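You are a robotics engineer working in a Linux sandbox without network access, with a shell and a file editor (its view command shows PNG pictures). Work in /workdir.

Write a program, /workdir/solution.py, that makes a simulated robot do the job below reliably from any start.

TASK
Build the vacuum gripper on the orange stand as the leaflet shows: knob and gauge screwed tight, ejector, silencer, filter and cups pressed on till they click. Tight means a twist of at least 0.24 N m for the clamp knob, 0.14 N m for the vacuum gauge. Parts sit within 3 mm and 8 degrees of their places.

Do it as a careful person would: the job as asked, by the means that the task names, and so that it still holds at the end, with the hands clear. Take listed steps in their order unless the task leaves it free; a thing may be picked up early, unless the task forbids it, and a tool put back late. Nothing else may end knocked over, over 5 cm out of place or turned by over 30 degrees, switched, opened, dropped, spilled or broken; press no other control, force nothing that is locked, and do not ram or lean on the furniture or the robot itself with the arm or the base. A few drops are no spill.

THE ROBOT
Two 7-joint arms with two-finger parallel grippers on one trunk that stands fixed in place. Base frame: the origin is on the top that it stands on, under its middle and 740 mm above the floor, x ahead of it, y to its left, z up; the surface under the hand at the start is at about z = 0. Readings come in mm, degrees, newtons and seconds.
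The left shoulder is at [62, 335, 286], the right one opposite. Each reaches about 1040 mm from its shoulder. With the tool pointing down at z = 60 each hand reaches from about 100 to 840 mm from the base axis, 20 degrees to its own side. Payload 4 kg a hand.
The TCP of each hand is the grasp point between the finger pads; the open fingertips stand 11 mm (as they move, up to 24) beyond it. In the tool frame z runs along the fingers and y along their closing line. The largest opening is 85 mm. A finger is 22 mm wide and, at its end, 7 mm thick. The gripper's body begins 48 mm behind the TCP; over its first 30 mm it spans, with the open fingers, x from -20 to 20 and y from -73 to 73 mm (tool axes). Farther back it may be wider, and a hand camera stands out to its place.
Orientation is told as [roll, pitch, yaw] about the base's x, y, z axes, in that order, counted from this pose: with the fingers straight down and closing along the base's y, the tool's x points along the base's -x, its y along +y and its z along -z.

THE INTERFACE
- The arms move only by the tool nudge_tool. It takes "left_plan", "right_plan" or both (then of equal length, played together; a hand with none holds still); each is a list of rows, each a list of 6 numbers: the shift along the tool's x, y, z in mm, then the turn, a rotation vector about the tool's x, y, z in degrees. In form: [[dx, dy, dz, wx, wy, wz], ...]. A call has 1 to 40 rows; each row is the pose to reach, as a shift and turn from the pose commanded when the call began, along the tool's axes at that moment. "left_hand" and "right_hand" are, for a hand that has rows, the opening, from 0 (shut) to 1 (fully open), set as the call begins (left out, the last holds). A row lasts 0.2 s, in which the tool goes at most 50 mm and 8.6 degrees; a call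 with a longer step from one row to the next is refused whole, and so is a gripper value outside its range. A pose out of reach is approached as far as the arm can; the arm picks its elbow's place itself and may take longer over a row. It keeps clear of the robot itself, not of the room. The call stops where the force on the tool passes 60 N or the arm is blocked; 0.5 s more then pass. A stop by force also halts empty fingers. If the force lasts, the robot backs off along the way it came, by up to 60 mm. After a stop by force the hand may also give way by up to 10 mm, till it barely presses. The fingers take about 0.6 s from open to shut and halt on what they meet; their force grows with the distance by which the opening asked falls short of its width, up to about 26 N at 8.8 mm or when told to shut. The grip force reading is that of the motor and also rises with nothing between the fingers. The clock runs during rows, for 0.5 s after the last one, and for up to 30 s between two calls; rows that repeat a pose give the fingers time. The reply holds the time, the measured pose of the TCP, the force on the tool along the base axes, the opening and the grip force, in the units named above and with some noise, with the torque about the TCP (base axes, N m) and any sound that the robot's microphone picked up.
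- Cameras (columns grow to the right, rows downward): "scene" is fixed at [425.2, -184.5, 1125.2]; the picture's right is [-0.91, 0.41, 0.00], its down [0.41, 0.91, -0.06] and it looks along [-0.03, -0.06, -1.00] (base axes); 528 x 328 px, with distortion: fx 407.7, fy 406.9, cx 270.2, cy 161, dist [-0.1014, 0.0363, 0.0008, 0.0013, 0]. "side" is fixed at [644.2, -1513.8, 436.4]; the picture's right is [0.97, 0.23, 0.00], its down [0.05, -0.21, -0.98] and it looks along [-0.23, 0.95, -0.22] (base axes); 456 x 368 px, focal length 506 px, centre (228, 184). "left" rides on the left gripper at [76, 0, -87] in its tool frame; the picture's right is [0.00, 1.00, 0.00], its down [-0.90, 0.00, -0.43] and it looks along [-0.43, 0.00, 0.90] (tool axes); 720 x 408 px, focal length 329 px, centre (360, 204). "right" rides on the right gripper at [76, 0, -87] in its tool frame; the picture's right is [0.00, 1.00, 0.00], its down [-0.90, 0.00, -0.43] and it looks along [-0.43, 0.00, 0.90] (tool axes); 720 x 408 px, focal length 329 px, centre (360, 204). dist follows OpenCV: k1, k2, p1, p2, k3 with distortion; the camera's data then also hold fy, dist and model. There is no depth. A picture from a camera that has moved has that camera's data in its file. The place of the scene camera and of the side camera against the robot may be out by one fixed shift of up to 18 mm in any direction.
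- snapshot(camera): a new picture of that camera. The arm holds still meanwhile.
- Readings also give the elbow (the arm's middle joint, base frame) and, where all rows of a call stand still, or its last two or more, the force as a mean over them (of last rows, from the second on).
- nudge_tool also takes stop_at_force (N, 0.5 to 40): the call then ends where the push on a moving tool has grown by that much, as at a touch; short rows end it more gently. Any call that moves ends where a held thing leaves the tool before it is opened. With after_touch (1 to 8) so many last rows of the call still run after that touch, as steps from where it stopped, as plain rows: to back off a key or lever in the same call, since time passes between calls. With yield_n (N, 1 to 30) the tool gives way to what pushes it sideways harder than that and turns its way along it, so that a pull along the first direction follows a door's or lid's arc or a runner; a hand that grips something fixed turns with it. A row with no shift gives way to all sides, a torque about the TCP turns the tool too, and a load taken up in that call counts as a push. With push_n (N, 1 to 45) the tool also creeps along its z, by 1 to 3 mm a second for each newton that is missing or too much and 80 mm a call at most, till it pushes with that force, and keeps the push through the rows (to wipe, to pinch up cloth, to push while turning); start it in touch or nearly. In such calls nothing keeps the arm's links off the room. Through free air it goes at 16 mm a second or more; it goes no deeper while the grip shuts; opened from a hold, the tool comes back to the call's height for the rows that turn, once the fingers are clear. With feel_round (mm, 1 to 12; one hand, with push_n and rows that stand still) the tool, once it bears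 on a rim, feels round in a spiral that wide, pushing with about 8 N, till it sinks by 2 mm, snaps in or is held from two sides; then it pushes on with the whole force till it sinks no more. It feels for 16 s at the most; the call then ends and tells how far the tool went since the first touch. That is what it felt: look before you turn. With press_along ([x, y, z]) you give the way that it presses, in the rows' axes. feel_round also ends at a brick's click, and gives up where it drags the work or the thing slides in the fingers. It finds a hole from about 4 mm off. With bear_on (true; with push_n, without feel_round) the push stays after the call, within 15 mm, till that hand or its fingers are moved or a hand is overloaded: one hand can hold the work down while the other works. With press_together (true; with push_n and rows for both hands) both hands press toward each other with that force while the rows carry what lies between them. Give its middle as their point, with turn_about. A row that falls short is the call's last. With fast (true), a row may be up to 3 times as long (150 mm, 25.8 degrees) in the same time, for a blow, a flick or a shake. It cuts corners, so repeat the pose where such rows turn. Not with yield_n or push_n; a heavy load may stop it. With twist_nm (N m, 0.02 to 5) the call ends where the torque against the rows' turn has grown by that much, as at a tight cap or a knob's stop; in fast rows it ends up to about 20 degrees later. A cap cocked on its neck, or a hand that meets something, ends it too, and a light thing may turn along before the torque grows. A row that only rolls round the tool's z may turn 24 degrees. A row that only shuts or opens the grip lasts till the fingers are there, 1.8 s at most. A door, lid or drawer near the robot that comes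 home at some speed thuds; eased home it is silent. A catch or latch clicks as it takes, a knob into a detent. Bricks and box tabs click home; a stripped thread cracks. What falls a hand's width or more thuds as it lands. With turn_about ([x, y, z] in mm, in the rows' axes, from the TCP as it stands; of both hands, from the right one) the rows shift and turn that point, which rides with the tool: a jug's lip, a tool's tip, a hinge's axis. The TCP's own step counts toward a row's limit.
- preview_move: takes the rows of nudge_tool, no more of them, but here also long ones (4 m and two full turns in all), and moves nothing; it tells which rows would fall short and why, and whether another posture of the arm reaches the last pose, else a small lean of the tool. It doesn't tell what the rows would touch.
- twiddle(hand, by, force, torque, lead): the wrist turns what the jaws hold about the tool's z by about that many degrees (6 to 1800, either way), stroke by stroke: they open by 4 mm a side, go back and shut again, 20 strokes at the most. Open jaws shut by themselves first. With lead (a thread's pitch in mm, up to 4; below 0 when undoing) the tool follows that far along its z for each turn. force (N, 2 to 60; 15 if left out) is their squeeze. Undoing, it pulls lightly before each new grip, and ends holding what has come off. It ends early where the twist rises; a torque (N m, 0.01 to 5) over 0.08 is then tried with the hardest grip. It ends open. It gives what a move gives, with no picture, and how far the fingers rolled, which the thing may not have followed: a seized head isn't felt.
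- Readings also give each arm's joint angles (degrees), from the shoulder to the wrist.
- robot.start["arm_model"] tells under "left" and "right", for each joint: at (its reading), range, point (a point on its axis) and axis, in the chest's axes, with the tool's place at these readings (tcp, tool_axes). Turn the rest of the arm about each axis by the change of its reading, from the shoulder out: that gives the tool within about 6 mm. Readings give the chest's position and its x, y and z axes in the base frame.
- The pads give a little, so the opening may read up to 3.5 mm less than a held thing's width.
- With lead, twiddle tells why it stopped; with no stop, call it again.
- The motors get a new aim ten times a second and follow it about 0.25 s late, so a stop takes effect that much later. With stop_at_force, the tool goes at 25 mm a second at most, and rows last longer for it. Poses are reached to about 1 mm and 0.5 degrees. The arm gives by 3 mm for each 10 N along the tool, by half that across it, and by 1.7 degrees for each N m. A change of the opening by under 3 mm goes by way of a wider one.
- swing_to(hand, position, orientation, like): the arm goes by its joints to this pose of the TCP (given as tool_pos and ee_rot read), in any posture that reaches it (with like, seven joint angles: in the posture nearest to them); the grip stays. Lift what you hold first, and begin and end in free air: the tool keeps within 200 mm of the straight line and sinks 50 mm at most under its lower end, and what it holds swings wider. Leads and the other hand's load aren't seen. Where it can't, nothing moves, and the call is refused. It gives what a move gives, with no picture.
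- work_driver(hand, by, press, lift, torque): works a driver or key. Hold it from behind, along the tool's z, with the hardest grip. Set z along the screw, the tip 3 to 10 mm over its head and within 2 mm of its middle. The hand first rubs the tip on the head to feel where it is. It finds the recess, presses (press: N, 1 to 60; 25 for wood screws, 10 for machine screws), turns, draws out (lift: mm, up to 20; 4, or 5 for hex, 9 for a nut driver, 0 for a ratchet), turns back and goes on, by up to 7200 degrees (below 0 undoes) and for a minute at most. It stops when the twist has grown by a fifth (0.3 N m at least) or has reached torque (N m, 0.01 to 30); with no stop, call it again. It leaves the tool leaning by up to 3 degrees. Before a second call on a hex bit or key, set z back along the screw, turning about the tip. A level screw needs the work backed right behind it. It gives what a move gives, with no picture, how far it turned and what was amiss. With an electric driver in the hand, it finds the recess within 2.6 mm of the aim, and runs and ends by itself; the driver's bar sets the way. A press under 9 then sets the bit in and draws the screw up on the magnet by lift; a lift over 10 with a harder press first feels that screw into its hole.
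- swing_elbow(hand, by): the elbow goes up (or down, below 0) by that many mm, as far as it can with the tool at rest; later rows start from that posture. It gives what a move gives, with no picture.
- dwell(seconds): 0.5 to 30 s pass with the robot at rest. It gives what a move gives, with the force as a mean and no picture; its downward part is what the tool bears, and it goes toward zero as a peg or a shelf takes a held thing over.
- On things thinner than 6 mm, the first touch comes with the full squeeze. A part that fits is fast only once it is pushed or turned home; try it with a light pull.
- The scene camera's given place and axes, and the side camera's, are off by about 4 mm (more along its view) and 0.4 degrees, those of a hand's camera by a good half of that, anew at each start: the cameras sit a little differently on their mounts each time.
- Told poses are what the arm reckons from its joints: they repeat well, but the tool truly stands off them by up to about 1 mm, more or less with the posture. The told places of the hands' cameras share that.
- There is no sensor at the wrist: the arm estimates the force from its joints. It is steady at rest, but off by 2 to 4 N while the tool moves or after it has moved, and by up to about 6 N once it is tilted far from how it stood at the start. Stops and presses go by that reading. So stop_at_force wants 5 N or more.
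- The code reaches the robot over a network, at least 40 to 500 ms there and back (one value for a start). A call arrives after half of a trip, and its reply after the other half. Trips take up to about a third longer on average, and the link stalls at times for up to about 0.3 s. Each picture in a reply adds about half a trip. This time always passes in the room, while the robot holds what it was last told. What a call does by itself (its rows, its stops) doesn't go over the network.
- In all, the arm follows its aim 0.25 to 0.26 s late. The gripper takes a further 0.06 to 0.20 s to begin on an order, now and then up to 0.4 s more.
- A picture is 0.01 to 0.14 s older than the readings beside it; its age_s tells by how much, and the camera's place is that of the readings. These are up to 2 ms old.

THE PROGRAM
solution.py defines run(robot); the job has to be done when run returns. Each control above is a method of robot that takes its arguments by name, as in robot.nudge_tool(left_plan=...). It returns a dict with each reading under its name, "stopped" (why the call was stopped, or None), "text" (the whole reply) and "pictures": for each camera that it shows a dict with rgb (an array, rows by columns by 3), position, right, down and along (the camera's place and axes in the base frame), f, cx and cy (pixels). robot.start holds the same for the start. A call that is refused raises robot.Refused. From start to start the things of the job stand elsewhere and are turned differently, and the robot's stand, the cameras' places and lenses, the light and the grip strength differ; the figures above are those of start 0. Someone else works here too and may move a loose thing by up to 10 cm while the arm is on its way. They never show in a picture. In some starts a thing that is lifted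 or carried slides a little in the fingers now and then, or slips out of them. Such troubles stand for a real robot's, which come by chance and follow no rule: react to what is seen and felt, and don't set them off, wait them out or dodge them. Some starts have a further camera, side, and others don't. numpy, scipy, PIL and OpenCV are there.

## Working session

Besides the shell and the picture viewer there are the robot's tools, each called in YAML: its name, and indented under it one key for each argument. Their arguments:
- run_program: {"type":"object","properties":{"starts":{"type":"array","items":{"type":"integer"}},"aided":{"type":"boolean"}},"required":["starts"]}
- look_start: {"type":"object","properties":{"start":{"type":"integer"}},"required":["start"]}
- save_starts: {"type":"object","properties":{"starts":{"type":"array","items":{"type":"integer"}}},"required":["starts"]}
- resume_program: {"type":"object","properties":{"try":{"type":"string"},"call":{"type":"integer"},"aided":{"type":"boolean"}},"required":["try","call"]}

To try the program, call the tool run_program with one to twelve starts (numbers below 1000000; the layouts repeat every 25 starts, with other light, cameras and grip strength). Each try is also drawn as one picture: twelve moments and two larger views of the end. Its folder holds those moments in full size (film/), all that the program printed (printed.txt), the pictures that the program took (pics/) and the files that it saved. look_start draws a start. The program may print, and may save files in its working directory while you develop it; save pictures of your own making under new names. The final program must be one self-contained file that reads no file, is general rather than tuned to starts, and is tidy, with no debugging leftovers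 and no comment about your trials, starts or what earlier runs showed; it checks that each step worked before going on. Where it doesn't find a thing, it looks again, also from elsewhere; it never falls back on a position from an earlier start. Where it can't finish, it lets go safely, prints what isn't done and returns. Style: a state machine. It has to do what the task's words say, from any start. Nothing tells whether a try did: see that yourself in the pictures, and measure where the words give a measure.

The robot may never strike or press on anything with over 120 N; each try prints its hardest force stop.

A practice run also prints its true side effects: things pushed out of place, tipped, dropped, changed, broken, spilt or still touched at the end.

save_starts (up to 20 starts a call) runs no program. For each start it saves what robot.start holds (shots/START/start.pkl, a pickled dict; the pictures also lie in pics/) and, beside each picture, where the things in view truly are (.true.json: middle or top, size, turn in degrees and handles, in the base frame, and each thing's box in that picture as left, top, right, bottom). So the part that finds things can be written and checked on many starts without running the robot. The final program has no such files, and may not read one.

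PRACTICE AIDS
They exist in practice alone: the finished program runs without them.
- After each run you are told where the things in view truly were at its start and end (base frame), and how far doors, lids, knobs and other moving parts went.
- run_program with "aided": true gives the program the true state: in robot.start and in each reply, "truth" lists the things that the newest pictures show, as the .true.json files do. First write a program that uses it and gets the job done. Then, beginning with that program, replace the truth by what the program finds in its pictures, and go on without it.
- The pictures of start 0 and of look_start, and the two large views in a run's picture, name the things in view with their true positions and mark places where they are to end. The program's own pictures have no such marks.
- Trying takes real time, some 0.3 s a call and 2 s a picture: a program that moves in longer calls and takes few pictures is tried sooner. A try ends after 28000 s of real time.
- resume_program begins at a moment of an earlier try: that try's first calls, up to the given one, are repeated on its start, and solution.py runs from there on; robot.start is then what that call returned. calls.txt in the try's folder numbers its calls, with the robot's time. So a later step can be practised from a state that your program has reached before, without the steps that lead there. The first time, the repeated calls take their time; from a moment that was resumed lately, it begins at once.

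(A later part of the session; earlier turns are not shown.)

```bash
cd /workdir && wc -l src/*.py && cat src/k_job.py
```

```text
    93 src/a_head.py
   195 src/b_shapes.py
   124 src/c_kit.py
    57 src/d_hand.py
    51 src/e_chain.py
   220 src/f_sight.py
   204 src/g_arm.py
   257 src/h_find.py
   179 src/i_world.py
   314 src/j_plan.py
   500 src/k_job.py
  2194 total
# ---------------------------------------------------------------- the job

TOUCH = 8.0   # the push that tells of a touch
PLAY = 11.0   # how much wider than a part the fingers open to let it go
MOST_TRIES = Counter(setbacks=12, trips=24, looks=60, searches=18, verifications=8)   # within one step of the leaflet


class State(Enum):
    SURVEY = auto()
    CHOOSE = auto()
    SEARCH = auto()
    APPROACH = auto()
    GRASP = auto()
    CARRY = auto()
    SET_DOWN = auto()
    ALIGN = auto()
    INSERT = auto()
    SCREW = auto()
    PRESS = auto()
    VERIFY = auto()
    RETAKE = auto()
    RECOVER = auto()
    FINISH = auto()


class Job:
    """The state machine. Each state is the method of its name, and returns the next state."""

    def __init__(self, robot):
        self.link = Link(robot)
        self.arms = [Arm(self.link, "left"), Arm(self.link, "right")]
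        self.world = World(self.arms)
        self.planner = Planner(self.arms, self.world)
        self.plan = None
        self.hold = None         # the tool's pose in the axes of the plan's part, while that is in the fingers
        self.on_pin = None       # how high over its seat the part is, once it has left the fingers there
        self.felt_home = False   # whether it was felt to seat, to click or to come tight
        self.in_sight = None     # the loose part that the hand has just had a close look at
        self.lead = None         # the region in which a part has gone missing
        self.tries, self.alignments = Counter(), 0

    def run(self):
        state = State.SURVEY
        while state is not State.FINISH and self.tries["setbacks"] < MOST_TRIES["setbacks"] + 4:
            try:
                state = getattr(self, state.name.lower())()
            except Trouble as trouble:
                print(f"{state.name.lower()}: {trouble}")
                self.tries["setbacks"] += 1
                state = State.RECOVER
        self.finish()

    # -- the part in the fingers

    @property
    def holding(self):
        return self.hold is not None

    @property
    def held(self):
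        return Thing.at(self.plan.part.kind, self.plan.arm.pose @ inverse(self.hold))

    def load(self, arm):
        """Balls that fill what the arm holds, in tool axes."""
        if self.holding and arm is self.plan.arm:
            return carry_balls(inverse(self.hold), self.plan.part.shape.balls)
        return NO_BALLS

    def dropped(self):
        return self.holding and self.plan.arm.opening < 8

    def check_hold(self):
        if self.dropped():
            raise Trouble(f"the {self.plan.part.kind.name} has slipped out of the fingers")

    def take(self, tool):
        """Brings the open fingers to the pose and shuts them on the plan's part."""
        plan, arm, kind = self.plan, self.plan.arm, self.plan.part.kind
        arm.glide(tool, step=10, stop_at_force=TOUCH)
        if np.linalg.norm(difference(arm.pose, tool)[:3]) > 2.8:
            raise Trouble(f"the fingers met something on their way to the {kind.name}")
        arm.grip(0)
        found = arm.opening
        if not -4.5 < found - plan.width < 3.5:
            arm.grip(max(plan.opening, found + 8))
            raise Trouble(f"the fingers shut to {found:.0f} mm, which is not the {kind.name}")
        self.hold = plan.hold

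    def let_go(self):
        self.plan.arm.grip(self.plan.width + PLAY)
        self.hold = None

    def measure_hold(self, view):
        """Fits the held part to the view, since it may have slid or turned between the pads.

        One view tells the distance only roughly, so a small change along the line of sight is no sign of a slide.
        """
        part = Body(self.plan.part.shape, view.tool @ inverse(self.hold))
        anchor, fits = frame(view.tool[:3, :3], part.middle), []
        opening = self.plan.arm.opening
        pad = carry(view.tool, grid(range(-11, 12, 2), [opening / 2], tip_length(opening) - np.arange(0, 35, 2)))
        for slip in (np.eye(4), *(shift(z=slide) for slide in (5, 10)), *(shift(slide) for slide in (-10, -5, 5, 10)),
                     *(turn(y=pitch) for pitch in (-12, 12))):
            guess = anchor @ slip @ inverse(anchor)
            move, share = fit_edges([view], [Body(part.shape, guess @ part.pose)], (3, 0.3, 3, 0.2, 4, 0.3),
                                    (8, 5, 3, 2, 1.5), anchor=guess @ anchor)
            touches = Body(part.shape, move @ guess @ part.pose).distance(pad).min() < 2
            fits.append((touches * share - 0.05 * bool(fits), move @ guess))
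        _, move = max(fits, key=lambda fit: fit[0])
        change, sight = difference(anchor, move @ anchor), unit((part.middle - view.eye) @ anchor[:3, :3])
        if abs(change[:3] @ sight) < 5 and np.linalg.norm(np.cross(change[:3], sight)) < 1.8 and abs(change[4]) < 4:
            move, _ = fit_edges([view], [part], (1.5, 0.2, 0.6, 0.1, 0.5, 0.2), (6, 4, 3, 2, 1.5), anchor=anchor)
        self.hold = inverse(move @ part.pose) @ view.tool

    def over_seat(self, height):
        """The tool's pose that has the part this high above its seat, as they were last seen."""
        plan = self.plan
        seat = self.world.seat(plan.step)
        yaw = 0 if plan.step.kind.sides else heading(plan.goal[:, 0]) - heading(seat[:, 0])
        return seat @ shift(z=height) @ turn(z=yaw) @ (self.hold if self.holding else plan.hold)

    def height(self):
        """How high above its seat the part is, by the pose of the tool."""
        return self.plan.arm.pose[2, 3] - self.over_seat(0)[2, 3]

    def atop(self):
        """Whether the part has come no further than the top of its pin. A thread stops it only a little lower."""
        step = self.plan.step
        return self.height() > step.entry - (2.2 if step.joint is Joint.SCREWED else 5) and not self.link.clicked

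    def lower(self, depth):
        """Goes straight down till the part touches, or would be that far below its seat."""
        arm = self.plan.arm
        arm.glide(lifted(arm.aim, self.over_seat(-depth)[2, 3] - arm.aim[2, 3]), step=3, rest=0, stop_at_force=TOUCH)
        self.check_hold()

    # -- getting about

    def go(self, arm, pose, **options):
        """A straight move through free air, that has to arrive."""
        for _ in range(2):
            reply = arm.glide(pose, **options)
            self.check_hold()
            if np.linalg.norm(difference(arm.pose, pose)) < 3:
                return
            if reply["stopped"]:
                break
            arm.aim = arm.pose
        raise Trouble(f"the {arm.name} hand fell short of its pose")

    def way_out(self, arm, pose, gap):
        """The nearest pose, straight up or back along the fingers, with the hand and its load that far clear of all."""
        hand, bodies = hand_balls(arm.opening), self.world.bodies()
        carried = np.r_[hand, self.load(arm)]
        least = clearance(carry_balls(pose, hand), bodies, 4) - 2
        poses = [pose]
        for back in (UP, -pose[:3, 2]):
            poses += itertools.takewhile(
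                lambda pose: arm.reaches(pose, 2) and clearance(carry_balls(pose, hand), bodies) > least,
                (shift(*back * distance) @ pose for distance in range(10, 161, 10)))
        return max(poses, key=lambda pose: clearance(carry_balls(pose, carried), [LITTER, *bodies], gap))

    def rise(self, arm, gap=28):
        pose = self.way_out(arm, arm.aim, gap)
        if pose is not arm.aim:
            arm.glide(pose, step=15, rest=0)
            self.check_hold()

    def travel(self, arm, target):
        """Swings the arm to the target, round all that is known, and by another way if one fails."""
        self.rise(arm)
        obstacles, barred = [LITTER, *self.world.bodies(), *self.planner.other(arm).bodies()], []
        while len(barred) < 4 and (way := arm.route(target, obstacles, self.load(arm), barred)):
            for pose in way:
                try:
                    arm.swing(pose)
                except Trouble:
                    barred.append(np.r_[arm.read("joint angles"), arm.chain.solve(pose)])
                    break
                finally:
                    self.check_hold()
            else:
                return
        raise Trouble(f"there is no clear way for the {arm.name} arm")

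    def park(self, arm):
        if np.linalg.norm(difference(arm.aim, self.planner.parking[arm])) > 10:
            self.travel(arm, self.planner.parking[arm])

    def set_out(self, arm, opening):
        """Clears the other arm away and opens this one's fingers in free air."""
        self.park(self.planner.other(arm))
        if abs(arm.opening - opening) > 3:
            self.rise(arm)
            arm.grip(opening)

    def come_to(self, arm, pose):
        """Brings the hand to the pose, the last stretch in a straight line."""
        way = difference(arm.aim, pose)
        if apart(arm.aim[:3, 3], pose[:3, 3]) > 12 or np.linalg.norm(way[3:]) > 16:
            self.travel(arm, self.way_out(arm, pose, 40))
        self.go(arm, pose)

    # -- looking

    def look(self, arm):
        view = arm.view(arm.picture(), self.planner.other(arm).bodies())
        view.judge_paints(arm.table_colour)
        return view

    def scan(self, region, height, views=()):
        """These views and further ones of the region, from as many places as it takes."""
        views, self.in_sight = list(views), None
        for arm, pose in self.planner.lookouts(region, height, views):
            try:
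                self.set_out(arm, FULL_OPENING)
                self.travel(arm, pose)
            except Trouble as trouble:
                print(f"look round: {trouble}")
                continue
            views.append(self.look(arm))
            if region is EVERYWHERE:
                views[-1].expect(self.world.bodies())
                self.world.inland_map = np.maximum(self.world.inland_map, map_table(views))
        return views

    def doubt(self, part):
        """Forgets where the part was, so that it is looked for round there."""
        self.world.loose.remove(part)
        self.lead = surroundings(part)

    def notice(self, views, region, held=None, confirmed=None):
        """Notes what has changed in the region. A part that has left its place is looked for before the next trip."""
        for part in self.world.update(views, region, held, confirmed):
            self.lead = surroundings(part)

    def look_closely(self, arm, part):
        """Checks from above that the part is where it is thought to be, and notes what has changed round it."""
        view = self.look(arm)
        if not self.world.confirm(view, part):
            self.doubt(part)
            raise Trouble(f"the {part.kind.name} isn't as it was")
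        self.notice([view], (part.middle[:2], 90), confirmed=part)
        self.in_sight = part

    # -- the states

    def survey(self):
        """Draws the hands back, calibrates their cameras and finds everything on the table."""
        world, views = self.world, []
        for arm in self.arms:
            arm.glide(lifted(arm.aim, max(350 - arm.aim[2, 3], 0)), rest=0, opening=FULL_OPENING)
            offset = arm.aim[:2, 3] - arm.chain.shoulder[:2]
            arm.glide(shift(*unit(offset) * 300 - offset) @ arm.aim, step=45)
        for yaw in (0, 50, 100):
            for arm in self.arms:
                arm.swing(shift(270, 150 * arm.side - 50, 350) @ turn(z=arm.side * yaw) @ DOWNWARD)
            for arm in self.arms:
                picture = arm.picture()
                if arm.table_colour is None:
                    arm.lens = calibrate_lens([self.link.robot.start["pictures"][arm.name], picture])
                    arm.table_colour = arm.view(picture, ()).table_colour()
                views.append(arm.view(picture, self.planner.other(arm).bodies()))
                views[-1].judge_paints(arm.table_colour)
            if world.find_stand(views):
                break
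        if not world.furniture:
            raise Trouble("the stand is nowhere to be seen")
        self.planner.choose_parking()
        world.expect(views)
        views = self.scan(EVERYWHERE, 300, views) + self.scan((world.stand.middle[:2], 90), 190)
        world.find_furniture(views)
        world.update(views, EVERYWHERE)
        return State.SEARCH if world.missing() else State.CHOOSE

    def choose(self):
        """Decides which part goes where next."""
        last, self.plan = self.plan, None
        if self.world.done == len(LEAFLET) or self.tries - MOST_TRIES:
            return State.FINISH
        plan = self.plan = None if self.lead else self.planner.next_plan()
        if plan is None:
            return State.SEARCH
        way = difference(plan.arm.aim, plan.short_of_grasp(LOOK_RISE))
        there = np.linalg.norm(way[:3]) < 14 and np.linalg.norm(way[3:]) < 17
        return State.GRASP if there and plan.part is self.in_sight and plan.arm is last.arm else State.APPROACH

    def search(self):
        """Looks afresh where a part went missing or, with no such lead, all over the table; then on the assembly."""
        world, kind = self.world, LEAFLET[self.world.done].kind
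        self.tries["searches"] += 1
        region, self.lead = self.lead or EVERYWHERE, None
        if region is EVERYWHERE:
            self.tries["searches"] += 2
            self.planner.failures.clear()
            world.loose = [part for part in world.loose if part.kind is not kind]
        views = self.scan(region, (260 if region is EVERYWHERE else 210) + 20 * (self.tries["searches"] // 3 % 3 - 1))
        if views:
            self.notice(views, region)
        if world.missing() and apart(region[0], world.stand.middle) < region[1]:
            views = self.scan((world.stand.middle[:2], 120), 230, views)
            if views:
                world.find_fallen(views)
        return State.CHOOSE

    def approach(self):
        """Takes a close look at the part from a little short of its grasp."""
        plan = self.plan
        self.tries["looks"] += 1
        self.set_out(plan.arm, wide_opening(plan.part.kind))
        self.come_to(plan.arm, plan.short_of_grasp(LOOK_RISE))
        self.look_closely(plan.arm, plan.part)
        return State.CHOOSE

    def grasp(self):
        """Picks the part up."""
        plan = self.plan
        self.tries["trips"] += 1
        self.in_sight = None
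        self.go(plan.arm, plan.short_of_grasp(LOOK_RISE - 12), opening=plan.opening)
        self.doubt(plan.part)
        self.take(plan.grasp)
        self.lead = None
        self.go(plan.arm, lifted(plan.grasp, LIFT), step=6, rest=0)
        return State.CARRY

    def carry(self):
        """Brings the part over its place. The frame hides the stand, so it stops beside it for a look."""
        plan, arm = self.plan, self.plan.arm
        if plan.step is None:
            self.come_to(arm, lifted(plan.goal @ self.hold, 45))
            return State.SET_DOWN
        self.alignments = 0
        hover = plan.step.entry + HOVER
        asides = [shift(*plan.goal[:3, 1] * side) @ self.over_seat(hover + 20) for side in (-80, 80)]
        aside = next((pose for pose in asides if arm.reaches(pose, 8)), None)
        if plan.step.kind is FRAME and aside is not None:
            self.come_to(arm, aside)
            self.world.refit(self.look(arm), self.world.done, [self.held])
            self.go(arm, self.over_seat(hover + 20))
        self.come_to(arm, self.over_seat(hover))
        return State.ALIGN

    def set_down(self):
        """Stands the part on the table, and looks how it has come to rest."""
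        plan, arm, world = self.plan, self.plan.arm, self.world
        view = self.look(arm)
        self.measure_hold(view)
        self.notice([view], (plan.goal[:2, 3], 70), self.held)
        part, tool = settled(plan.part.kind, plan.goal), plan.goal @ self.hold
        if clearance(part.balls(), world.loose) < 10:
            raise Trouble("the place on the table is taken")
        self.go(arm, lifted(tool, 14))
        arm.glide(lifted(tool, -5), step=3, rest=0, stop_at_force=6)
        self.check_hold()
        self.let_go()
        world.loose.append(part)
        arm.glide(lifted(arm.aim, 25), step=8, rest=0)
        self.go(arm, lifted(tool, LOOK_RISE), opening=wide_opening(part.kind))
        self.look_closely(arm, part)
        return State.CHOOSE

    def align(self):
        """Measures the held part and its pin in one picture, and brings them in line."""
        arm, step = self.plan.arm, self.plan.step
        self.alignments += 1
        if self.alignments > 3:
            raise Trouble(f"the {step.kind.name} doesn't go onto its pin")
        view = self.look(arm)
        self.measure_hold(view)
        if step.kind is not FRAME:
            self.world.refit(view, self.world.done, [self.held])
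        if tilt_of(self.hold) < 168 or not -6 < arm.opening - step.kind.width < 3:
            raise Trouble(f"the {step.kind.name} has turned in the fingers")
        self.go(arm, self.over_seat(step.entry + 4), step=5, rest=2)
        return State.INSERT

    def insert(self):
        """Lowers the part over its pin, and feels for the pin where the part lands on top of it."""
        arm, step = self.plan.arm, self.plan.step
        self.link.clicked = self.felt_home = False
        self.lower(3)
        if self.height() > 2.5 if step.joint is Joint.LAID else self.atop():
            self.measure_hold(self.look(arm))
        if self.atop():
            arm.feel_round()
            self.check_hold()
            if self.atop():
                self.go(arm, self.over_seat(step.entry + HOVER), step=8)
                return State.ALIGN
            self.lower(3)
        self.on_pin = self.height()
        if step.joint is not Joint.LAID:
            return State.SCREW if step.joint is Joint.SCREWED else State.PRESS
        self.felt_home = self.on_pin < 2.5
        if not self.felt_home and self.tries["verifications"] % 3 == 2:
            self.tries["verifications"] += 1
            raise Trouble(f"the {step.kind.name} jams on its pin")
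        self.let_go()
        return State.VERIFY

    def screw(self):
        """Takes the part anew, true to its thread, and turns it till it is tight."""
        arm, step = self.plan.arm, self.plan.step
        true = arm.aim @ inverse(self.hold) @ self.plan.hold
        self.let_go()
        self.go(arm, lifted(true, self.over_seat(self.on_pin)[2, 3] - true[2, 3]))
        stopped = None
        while not stopped and self.height() > -3:
            reply = self.link.call("twiddle", hand=arm.name, by=1080, force=15, torque=step.twist, lead=1.25)
            arm.aim, stopped = arm.pose, reply["stopped"]
        self.felt_home = "torque asked" in (stopped or "")
        return State.VERIFY

    def press(self):
        """Presses the part on, a little harder each time, till it clicks."""
        for depth in (6, 9):
            if not self.link.clicked:
                self.lower(depth)
        self.let_go()
        self.felt_home = self.link.clicked
        return State.VERIFY

    def verify(self):
        """Looks whether the part sits at its place, from further sides if the first look leaves doubt."""
        arm, world, step = self.plan.arm, self.world, self.plan.step
        self.tries["verifications"] += 1
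        above = max(step.entry, step.kind.shape.height - step.kind.tip) + 28
        arm.glide(lifted(arm.aim, max(above - self.height(), 0)), step=10)
        arm.grip(wide_opening(step.kind))
        sides = [pose for pose in (self.over_seat(above + 15) @ turn(z=yaw) for yaw in (70, -70)) if arm.reaches(pose)]
        sightings = []
        for side in (None, *sides):
            if side is not None:
                self.travel(arm, side)
            view = self.look(arm)
            world.refit(view, world.done + 1)
            sightings.append(world.measure(view, step))
            share, height = sightings[-1]
            lies_home = step.joint is Joint.LAID and share > 0.6 and height < 2
            if lies_home or self.felt_home and share > 0.4 and height < 4:
                print(f"The {step.kind.name} is on.")
                world.done += 1
                self.on_pin, self.lead, self.tries = None, None, Counter()
                self.planner.failures.clear()
                return State.CHOOSE
        share, self.on_pin = max(sightings)
        if share > 0.55 and not self.tries - MOST_TRIES:
            return State.RETAKE
        self.on_pin, self.lead = None, (world.seat(step)[:2, 3], 200)
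        raise Trouble(f"the {step.kind.name} isn't at its place")

    def retake(self):
        """Takes hold of a part that is on its pin but not home."""
        plan, tool = self.plan, self.over_seat(max(self.on_pin, 0))
        print(f"The {plan.step.kind.name} isn't home yet.")
        self.come_to(plan.arm, lifted(tool, LOOK_RISE - 12))
        plan.arm.grip(plan.step.kind.width + PLAY)
        self.take(tool)
        self.on_pin, self.alignments = None, 0
        return State.INSERT

    def recover(self):
        """Gets the hands into free air. A part that is still held goes back to the table."""
        plan, self.in_sight = self.plan, None
        if self.dropped():
            self.hold, self.felt_home, self.lead = None, False, (plan.arm.pose[:2, 3], 200)
            self.on_pin = 0.0 if plan.step and apart(self.lead[0], plan.goal[:2, 3]) < 15 else None
        elif plan:
            self.planner.failures.append((plan.arm, plan.goal @ plan.hold if self.holding else plan.grasp))
        for arm in self.arms:
            arm.aim = arm.pose
            self.rise(arm, 40 if self.holding else 70)
            arm.raise_elbow()
        if self.holding:
            self.on_pin = None
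            plan = replace(plan, part=self.held, start=self.held.pose, hold=self.hold, step=None)
            self.plan = replace(plan, goal=self.planner.free_place(plan))
            return State.FINISH if self.plan.goal is None else State.CARRY
        if self.on_pin is not None:
            return State.VERIFY
        return State.CHOOSE if self.planner.parking else State.SURVEY

    def finish(self):
        """Puts down what is held, takes the hands away and tells what is left to do."""
        try:
            if self.holding:
                arm = self.plan.arm
                arm.glide(lifted(arm.aim, -arm.aim[2, 3]), step=12, rest=0, stop_at_force=TOUCH)
                self.let_go()
            for arm in self.planner.parking:
                self.park(arm)
        except Trouble as trouble:
            print(f"finish: {trouble}")
        left = [step.kind.name for step in LEAFLET[self.world.done:]]
        print(f"Not done: {', '.join(left)}." if left else "The vacuum gripper is built.")


def run(robot):
    Job(robot).run()
```

```bash
cd /workdir && cat src/a_head.py src/c_kit.py src/g_arm.py
```

```text
"""Builds the vacuum gripper on the orange stand, in the order of the leaflet.

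Lengths are in mm, angles in degrees, forces in N. Poses are 4 x 4 matrices.
"""
import heapq
import itertools
import math
import re
from collections import Counter, namedtuple
from dataclasses import dataclass, replace
from enum import Enum, auto
from functools import cache, cached_property

import cv2
import numpy as np
from scipy.spatial.transform import Rotation

# ---------------------------------------------------------------- geometry

UP = np.array([0.0, 0.0, 1.0])


def frame(rotation=None, origin=(0, 0, 0)):
    pose = np.eye(4)
    if rotation is not None:
        pose[:3, :3] = rotation
    pose[:3, 3] = origin
    return pose


def shift(x=0.0, y=0.0, z=0.0):
    return frame(None, (x, y, z))


def turn(x=0.0, y=0.0, z=0.0):
    """The turn by a rotation vector."""
    return frame(cv2.Rodrigues(np.radians(np.array([x, y, z], float)))[0])


def along(origin, direction):
    """A pose at the origin whose z has been tipped into the direction by the shortest way."""
    axis = np.cross(UP, direction)
    axis = unit(axis) if np.linalg.norm(axis) > 1e-6 else np.array([1.0, 0.0, 0.0])
    return shift(*origin) @ turn(*axis * angle_between(UP, direction))


def lifted(pose, height):
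    return shift(z=height) @ pose


def inverse(pose):
    return frame(pose[:3, :3].T, -pose[:3, :3].T @ pose[:3, 3])


def carry(pose, points):
    return np.asarray(points, float) @ pose[:3, :3].T + pose[:3, 3]


def unit(vectors):
    return vectors / np.maximum(np.linalg.norm(vectors, axis=-1, keepdims=True), 1e-9)


def wrap(angle):
    return (angle + 180.0) % 360.0 - 180.0


def heading(vector):
    return math.degrees(math.atan2(vector[1], vector[0]))


def angle_between(a, b):
    return math.degrees(math.acos(np.clip(unit(a) @ unit(b), -1, 1)))


def difference(start, end):
    """Shift and rotation vector that lead from one pose to another, in the first one's axes."""
    step = inverse(start) @ end
    return np.r_[step[:3, 3], Rotation.from_matrix(step[:3, :3]).as_rotvec(degrees=True)]


def apart(a, b):
    """Distance between two points, seen from above."""
    return math.hypot(a[0] - b[0], a[1] - b[1])


def tilt_of(pose):
    return angle_between(pose[:3, 2], UP)


def grid(*axes):
    return np.stack(np.meshgrid(*axes, indexing="ij"), -1).reshape(-1, len(axes))


# ---------------------------------------------------------------- the kit

Grip = namedtuple("Grip", "width low high")   # a stretch of a part that the fingers can shut on


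@dataclass(frozen=True, eq=False)
class Kind:
    """A sort of thing on the table: how it looks and how it is taken. Heights count from its bottom."""
    name: str
    shape: Shape
    marks: tuple           # paints that give it away, each with a height and a radius
    sides: int = 0         # how many turns leave its outline as it is; 0 if it is round
    keys: int = 0          # how many of its last solids tell those sides apart
    grips: tuple = ()      # the widest first; furniture has none
    tip: float = 0.0       # height of the fingertips in a straight grasp
    tilts: tuple = (0,)    # how it may come to rest

    @property
    def width(self):
        return self.grips[0].width


STEMS = [(i * 88.0, j * 48.0) for i in (1, -1) for j in (1, -1)]
GAUGE_AT, EJECTOR_AT, FILTER_AT, PIN_AT = 58.0, -46.0, -88.0, -19.0
LEANING, TOPPLING, LYING, INVERTED = 20, 38, 90, 180


def tray_shape(half_width, rows):
    pegs = [drum(9, 17, 2.4, WOOD, x=x, y=y, edges="") for x in (-78, -26, 26, 78) for y in rows]
    return Shape([box(0, 9, 99.5, half_width, WOOD, edges="t"), *pegs])


STAND = Kind("stand", Shape(
    [box(0, 8, 49.8, 49.8, ORANGE), drum(8, 28, 34, ORANGE, edges="b"), drum(28, 40, 31.4, SHINY),
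     *pin(40, 81, 4, SHINY), *pin(40, 61, 3, SHINY, y=PIN_AT)]), ((ORANGE, 8, 50),), sides=4, keys=2)
WIDE_TRAY = Kind("wide tray", tray_shape(47.5, (-26, 26)), ((WOOD, 9, 55),), sides=2)
NARROW_TRAY = Kind("narrow tray", tray_shape(21.5, (0,)), ((WOOD, 9, 25),), sides=2)
REST = Kind("washer rest", Shape(
    [box(0, 4, 24.8, 19.8, WOOD, edges="t"), drum(4, 13, 7, WOOD, edges="")]), ((WOOD, 4, 24),), sides=2)

PLATE = Kind("adapter plate", Shape(
    [box(0, 12, 27, 27, BLUE), hole(12, 4.6), hole(12, 3.6, y=PIN_AT)]),
    ((BLUE, 12, 27),), sides=4, keys=1, grips=(Grip(54, 0, 12),), tip=2)
FRAME = Kind("gripper frame", Shape(
    [box(0, 12, 74.8, 26, WHITE, edges="t"), box(0, 12, 12.8, 60.6, WHITE, x=87.6, edges="t"),
     box(0, 12, 12.8, 60.6, WHITE, x=-87.6, edges="t"), *(s for x, y in STEMS for s in pin(12, 58, 4, SHINY, x, y)),
     hole(12, 4.6), hole(12, 3.6, y=PIN_AT), *pin(12, 20.7, 4.9, BRASS, x=GAUGE_AT),
     *pin(12, 21, 4.9, BRASS, x=EJECTOR_AT), *pin(12, 21, 2.9, BRASS, x=FILTER_AT)]),
    ((WHITE, 12, 30),), sides=2, keys=7, grips=(Grip(52, 0, 12),), tip=1.5)
WASHER = Kind("washer", Shape(
    [drum(0, 4, 11.9, WHITE), hole(4, 4.6), hole(0, 4.6)]),
    ((WHITE, 17, 12), (WHITE, 4, 12)), grips=(Grip(24, 0, 4),), tip=0.6)
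KNOB = Kind("clamp knob", Shape(
    [drum(0, 5, 12, BLACK), drum(5, 16, 15.8, BLACK), hole(16, 4.6), hole(0, 4.6)]),
    ((BLACK, 12, 16),), grips=(Grip(32, 5, 16),), tip=5, tilts=(0, LYING, INVERTED))
GAUGE = Kind("vacuum gauge", Shape(
    [drum(0, 10.7, 9.6, BRASS), drum(10.7, 25.7, 16.4, SHINY), drum(25.7, 27, 16.4, WHITE, 15, edges="t"),
     hole(0, 5.3)]),
    ((WHITE, 27, 15), (BRASS, 22, 9)), grips=(Grip(33, 11, 25.5),), tip=11, tilts=(0, 58, LYING, INVERTED))
EJECTOR = Kind("ejector", Shape(
    [drum(0, 25, 10.9, BRASS), *pin(25, 34, 3.2, BRASS), hole(0, 5.3)]),
    ((BRASS, 18, 12),), grips=(Grip(22, 0, 25),), tip=6, tilts=(0, LEANING, TOPPLING, LYING))
SILENCER = Kind("silencer", Shape(
    [drum(0, 22, 8, WHITE), drum(22, 24, 8, WHITE, 6, edges="t"), hole(0, 3.6)]),
    ((WHITE, 21, 8),), grips=(Grip(16, 0, 22),), tip=5, tilts=(0, LEANING, TOPPLING, LYING, INVERTED))
FILTER = Kind("air filter", Shape(
    [drum(0, 10.3, 10.4, BLACK), drum(10.3, 28.7, 10.4, GREEN, edges="ts"),
     drum(28.7, 32, 10.4, GREEN, 7.5, edges="t")]),
    ((GREEN, 20, 11),), grips=(Grip(21, 0, 28.5),), tip=10, tilts=(0, LEANING, TOPPLING, LYING, INVERTED))
SLEEVE = Kind("stem sleeve", Shape(
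    [drum(0, 36, 8.9, BLACK), hole(36, 4.6), hole(0, 4.6)]),
    ((BLACK, 18, 11),), grips=(Grip(18, 0, 36),), tip=16, tilts=(0, LEANING, TOPPLING, LYING))
CUP = Kind("suction cup", Shape(
    [drum(0, 11, 8.9, BRASS, edges="bs"), drum(11, 15.8, 9, RED, 13.9, edges="t"),
     drum(15.8, 19.5, 13.9, RED, 9, edges=""), drum(19.5, 27, 9, RED, 16.1, edges="t"), hole(0, 4.4)]),
    ((RED, 22, 15),), grips=(Grip(32, 22, 27), Grip(18, 0, 11)), tip=8, tilts=(0, LEANING, TOPPLING, 75, INVERTED))


class Joint(Enum):
    LAID = auto()
    SCREWED = auto()
    PRESSED = auto()


@dataclass(frozen=True, eq=False)
class Step:
    """One step of the leaflet. Its place is told in the axes of the stand or of the frame."""
    kind: Kind
    base: Kind
    place: tuple        # of the part's bottom, once it is home
    top: float          # height of the pin that it goes over
    joint: Joint = Joint.LAID
    twist: float = 0.0  # N m to tighten it with

    @property
    def entry(self):
        """How high over its seat the part meets its pin."""
        return self.top - self.place[2]


LEAFLET = [
    Step(PLATE, STAND, (0, 0, 40), 81),
    Step(FRAME, STAND, (0, 0, 52), 81),
    Step(WASHER, STAND, (0, 0, 64), 81),
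    Step(KNOB, STAND, (0, 0, 68), 81, Joint.SCREWED, 0.33),
    Step(GAUGE, FRAME, (GAUGE_AT, 0, 12), 21, Joint.SCREWED, 0.2),
    Step(EJECTOR, FRAME, (EJECTOR_AT, 0, 12), 21, Joint.PRESSED),
    Step(SILENCER, FRAME, (EJECTOR_AT, 0, 38), 46, Joint.PRESSED),
    Step(FILTER, FRAME, (FILTER_AT, 0, 12), 21, Joint.PRESSED),
    *(Step(SLEEVE, FRAME, (x, y, 12), 58) for x, y in STEMS),
    *(Step(CUP, FRAME, (x, y, 48), 58, Joint.PRESSED) for x, y in STEMS)]


@dataclass(eq=False)
class Thing(Body):
    """A body that is known for what it is."""
    kind: Kind = None
    quality: float = 1.0

    @classmethod
    def at(cls, kind, pose, quality=1.0):
        return cls(kind.shape, pose, kind, quality)


# ---------------------------------------------------------------- the arms

NO_BALLS = np.zeros((0, 4))
STILL = [0.0] * 6
GIVE = 0.3  # mm that the arm gives along the tool for each newton


class Trouble(Exception):
    """The step in hand can't go on as planned."""


class Refusal(Trouble):
    """The robot wouldn't make a move."""


class Link:
    """The line to the robot. It keeps the newest readings, and whether the last catch heard took or came apart."""

    def __init__(self, robot):
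        self.robot, self.reading = robot, robot.start
        self.clicked = False

    def call(self, control, **arguments):
        try:
            self.reading = getattr(self.robot, control)(**arguments)
        except self.robot.Refused as refusal:
            raise Refusal(f"{control} was refused: {refusal}") from refusal
        for heard in re.findall(r"heard:.*", self.reading["text"]):
            for sound in re.findall(r"snap|click|pop", heard):
                self.clicked = sound != "pop"
        return self.reading


class Arm:
    """One arm with its hand and camera. Its aim is the pose that it was last told to take."""

    def __init__(self, link, name):
        start = link.robot.start
        self.link, self.name = link, name
        self.chain = Chain(start["arm_model"][name], frame(np.array(start["chest axes"]).T, start["chest position"]))
        self.side = float(np.sign(self.chain.shoulder[1]))
        self.aim = self.pose
        self.lens, self.table_colour = LENS, None

    def read(self, what):
        return np.array(self.link.reading[f"{self.name}_{what}"], float)

    @property
    def pose(self):
        rotation = Rotation.from_euler("xyz", self.read("ee_rot"), degrees=True).as_matrix()
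        return frame(rotation, self.read("tool_pos")) @ DOWNWARD

    @property
    def opening(self):
        return float(np.clip(self.read("width"), 0, FULL_OPENING))

    def reaches(self, pose, slack=4.0):
        return self.chain.slack(self.chain.solve(pose)) > slack

    def beside_shoulder(self, outward, distance, height):
        """A pose that points down, so many degrees outward from straight ahead, the camera away from the shoulder."""
        return shift(*self.chain.shoulder[:2], height) @ turn(z=self.side * outward) @ shift(distance) @ turn(x=180)

    def balls(self, joints, carried):
        """Balls that amply fill the arm's links, and those of what it carries (given in tool axes)."""
        points, _, tool = self.chain.forward(joints)
        links = np.r_[np.linspace(points[1], points[3], 8)[4:], np.linspace(points[3], points[5], 7)[1:]]
        return np.r_[np.c_[links, np.full(len(links), 75.0)], carry_balls(tool, carried)]

    def bodies(self, joints=None):
        """The arm as an obstacle for the other one."""
        points, _, tool = self.chain.forward(self.read("joint angles") if joints is None else joints)
        links = [Body(Shape([drum(-55, np.linalg.norm(end - start) + 55, 60, SHINY)]), along(start, end - start))
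                 for start, end in (points[[1, 3]], points[[3, 5]])]
        return [*links, Body(WHOLE_HAND, tool)]

    def nudge(self, rows, opening=None, **options):
        """Plays rows, and keeps track of the aim."""
        options[f"{self.name}_plan"] = np.array(rows, float).tolist()
        if opening is not None:
            options[f"{self.name}_hand"] = min(opening / FULL_OPENING, 1.0)
        reply = self.link.call("nudge_tool", **options)
        last = np.array(rows[-1], float)
        if reply["stopped"]:
            last *= np.clip(difference(self.aim, self.pose)[:3] @ last[:3] / max(last[:3] @ last[:3], 1e-9), 0, 1)
        self.aim = self.aim @ shift(*last[:3]) @ turn(*last[3:])
        if "now the measured" in reply["text"] or np.linalg.norm(difference(self.aim, self.pose)) > 8:
            self.aim = self.pose
        return reply

    def glide(self, target, step=30.0, rest=1, **options):
        """Goes to the target in a straight line."""
        way = difference(self.aim, target)
        count = max(1, math.ceil(np.linalg.norm(way[:3]) / step), math.ceil(np.linalg.norm(way[3:]) / 7))
        return self.nudge([way * min(row / count, 1) for row in range(1, count + rest + 1)], **options)

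    def grip(self, opening):
        return self.nudge([STILL], opening)

    def feel_round(self):
        """Feels straight down and round about for a hole, then eases off."""
        force = 11
        reply = self.nudge([STILL] * 3, push_n=force, press_along=(-self.aim[2, :3]).tolist(), feel_round=4)
        if "now the measured" not in reply["text"]:
            self.aim = lifted(self.pose, -GIVE * force)
            self.glide(self.pose, rest=0)

    def swing(self, target):
        """Goes to the target by the joints. Where the robot won't, the tool is led along that path row by row."""
        joints = self.chain.solve(target)
        orientation = Rotation.from_matrix((target @ DOWNWARD)[:3, :3]).as_euler("xyz", degrees=True)
        try:
            reply = self.link.call("swing_to", hand=self.name, position=target[:3, 3].tolist(),
                                   orientation=orientation.tolist(), like=joints.tolist())
        except Refusal:
            start = self.read("joint angles")
            count = 2 + math.ceil(np.abs(joints - start) @ (0.4, 0.4, 0.3, 0.3, 0.15, 0.15, 0.15))
            path = [self.chain.forward(posture)[2] for posture in np.linspace(start, joints, count)[1:-1]]
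            path += [target] * 3
            for first in range(0, len(path), 20):
                reply = self.nudge([difference(self.aim, pose) for pose in path[first:first + 20]])
                if reply["stopped"] or np.linalg.norm(difference(path[:first + 20][-1], self.pose)) > 20:
                    break
        arrived = np.linalg.norm(difference(target, self.pose)) < 5
        self.aim = target if arrived else self.pose
        if not arrived:
            raise Trouble(f"the {self.name} arm didn't get there: {reply['stopped']}")

    def raise_elbow(self):
        """Brings the elbow back to the top, if rows have swung it aside."""
        if abs(self.read("joint angles")[2]) > 15:
            self.link.call("swing_elbow", hand=self.name, by=300)

    def waypoints(self, target):
        """Poses along the direct way to the target, but at other heights, drawn in or swung towards straight ahead."""
        shoulder = shift(*self.chain.shoulder[:2])
        for joints in np.linspace(self.read("joint angles"), self.chain.solve(target), 4):
            tool = inverse(shoulder) @ self.chain.forward(joints)[2]
            for height, inward, ahead in grid((130, 170, 220, 280, 360, 440), (0, 90, 180), (0, 25)):
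                pose = shift(*-inward * unit(tool[:2, 3]), height - tool[2, 3]) @ tool
                pose = shoulder @ turn(z=-math.copysign(ahead, tool[1, 3])) @ pose
                if self.reaches(pose):
                    yield pose

    def sweep(self, start, end, carried):
        """Balls that fill the room which a swing takes, or None if it would stray too far from the straight line."""
        postures = np.linspace(start, end, 1 + math.ceil(np.abs(end - start).max() / 3))
        path = np.array([self.chain.forward(joints)[2][:3, 3] for joints in postures])
        chord = np.linspace(path[0], path[-1], 20)
        stray = np.linalg.norm(path[:, None] - chord, axis=2).min(1).max()
        if stray > 170 or path[:, 2].min() < chord[:, 2].min() - 40:
            return None
        return np.vstack([self.balls(joints, carried) for joints in postures])

    def route(self, target, obstacles, load, barred):
        """The poses to swing through on a short, low way to the target that keeps well clear, or None.

        Barred are swings, by the joints at their two ends, that have failed.
        """
        carried = np.r_[hand_balls(self.opening), load]
        poses = [self.aim, target, *self.waypoints(target)]
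        stops = [self.read("joint angles"), *map(self.chain.solve, poses[1:])]
        ends = np.vstack([self.balls(joints, carried) for joints in stops[:2]])
        gaps = {body: clearance(ends, [body], 22.0) - 2 for body in obstacles}

        @cache
        def passable(first, second):
            if any(np.abs(np.r_[stops[first], stops[second]] - swing).max() < 10 for swing in barred):
                return False
            balls = self.sweep(stops[first], stops[second], carried)
            return balls is not None and all(clearance(balls, [body], gap) >= gap for body, gap in gaps.items())

        def cost(first, second):
            return 1 + np.abs(stops[first] - stops[second]).max() / 90 + poses[second][2, 3] / 150

        queue, waiting = [(0.0, 0.0, [0, 0])], set(range(len(poses)))
        while queue:
            _, spent, way = heapq.heappop(queue)
            before, last = way[-2:]
            if last in waiting and (last == 0 or passable(last, last) and passable(before, last)):
                if last == 1:
                    return [poses[index] for index in way[2:]]
                waiting.remove(last)
                for index in waiting:
                    total = spent + cost(last, index)
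                    heapq.heappush(queue, (total + (index != 1) * cost(index, 1), total, [*way, index]))
        return None

    def picture(self):
        return self.link.robot.snapshot(camera=self.name)["pictures"][self.name]

    def view(self, picture, hiders):
        """The view in a picture that was taken where the hand now is."""
        axes = np.array([picture["right"], picture["down"], picture["along"]]).T
        tool = frame(Rotation.from_matrix(axes @ LENS[:3, :3].T).as_matrix(), self.read("tool_pos"))
        view = View(picture, tool @ self.lens, [Body(finger_shape(self.opening), tool), *hiders])
        view.tool = tool
        return view

    def outlook(self, tool):
        """A view that tells what the camera would take in with the hand open at this pose."""
        return View(self.link.robot.start["pictures"][self.name], tool @ LENS, [Body(finger_shape(FULL_OPENING), tool)])
```

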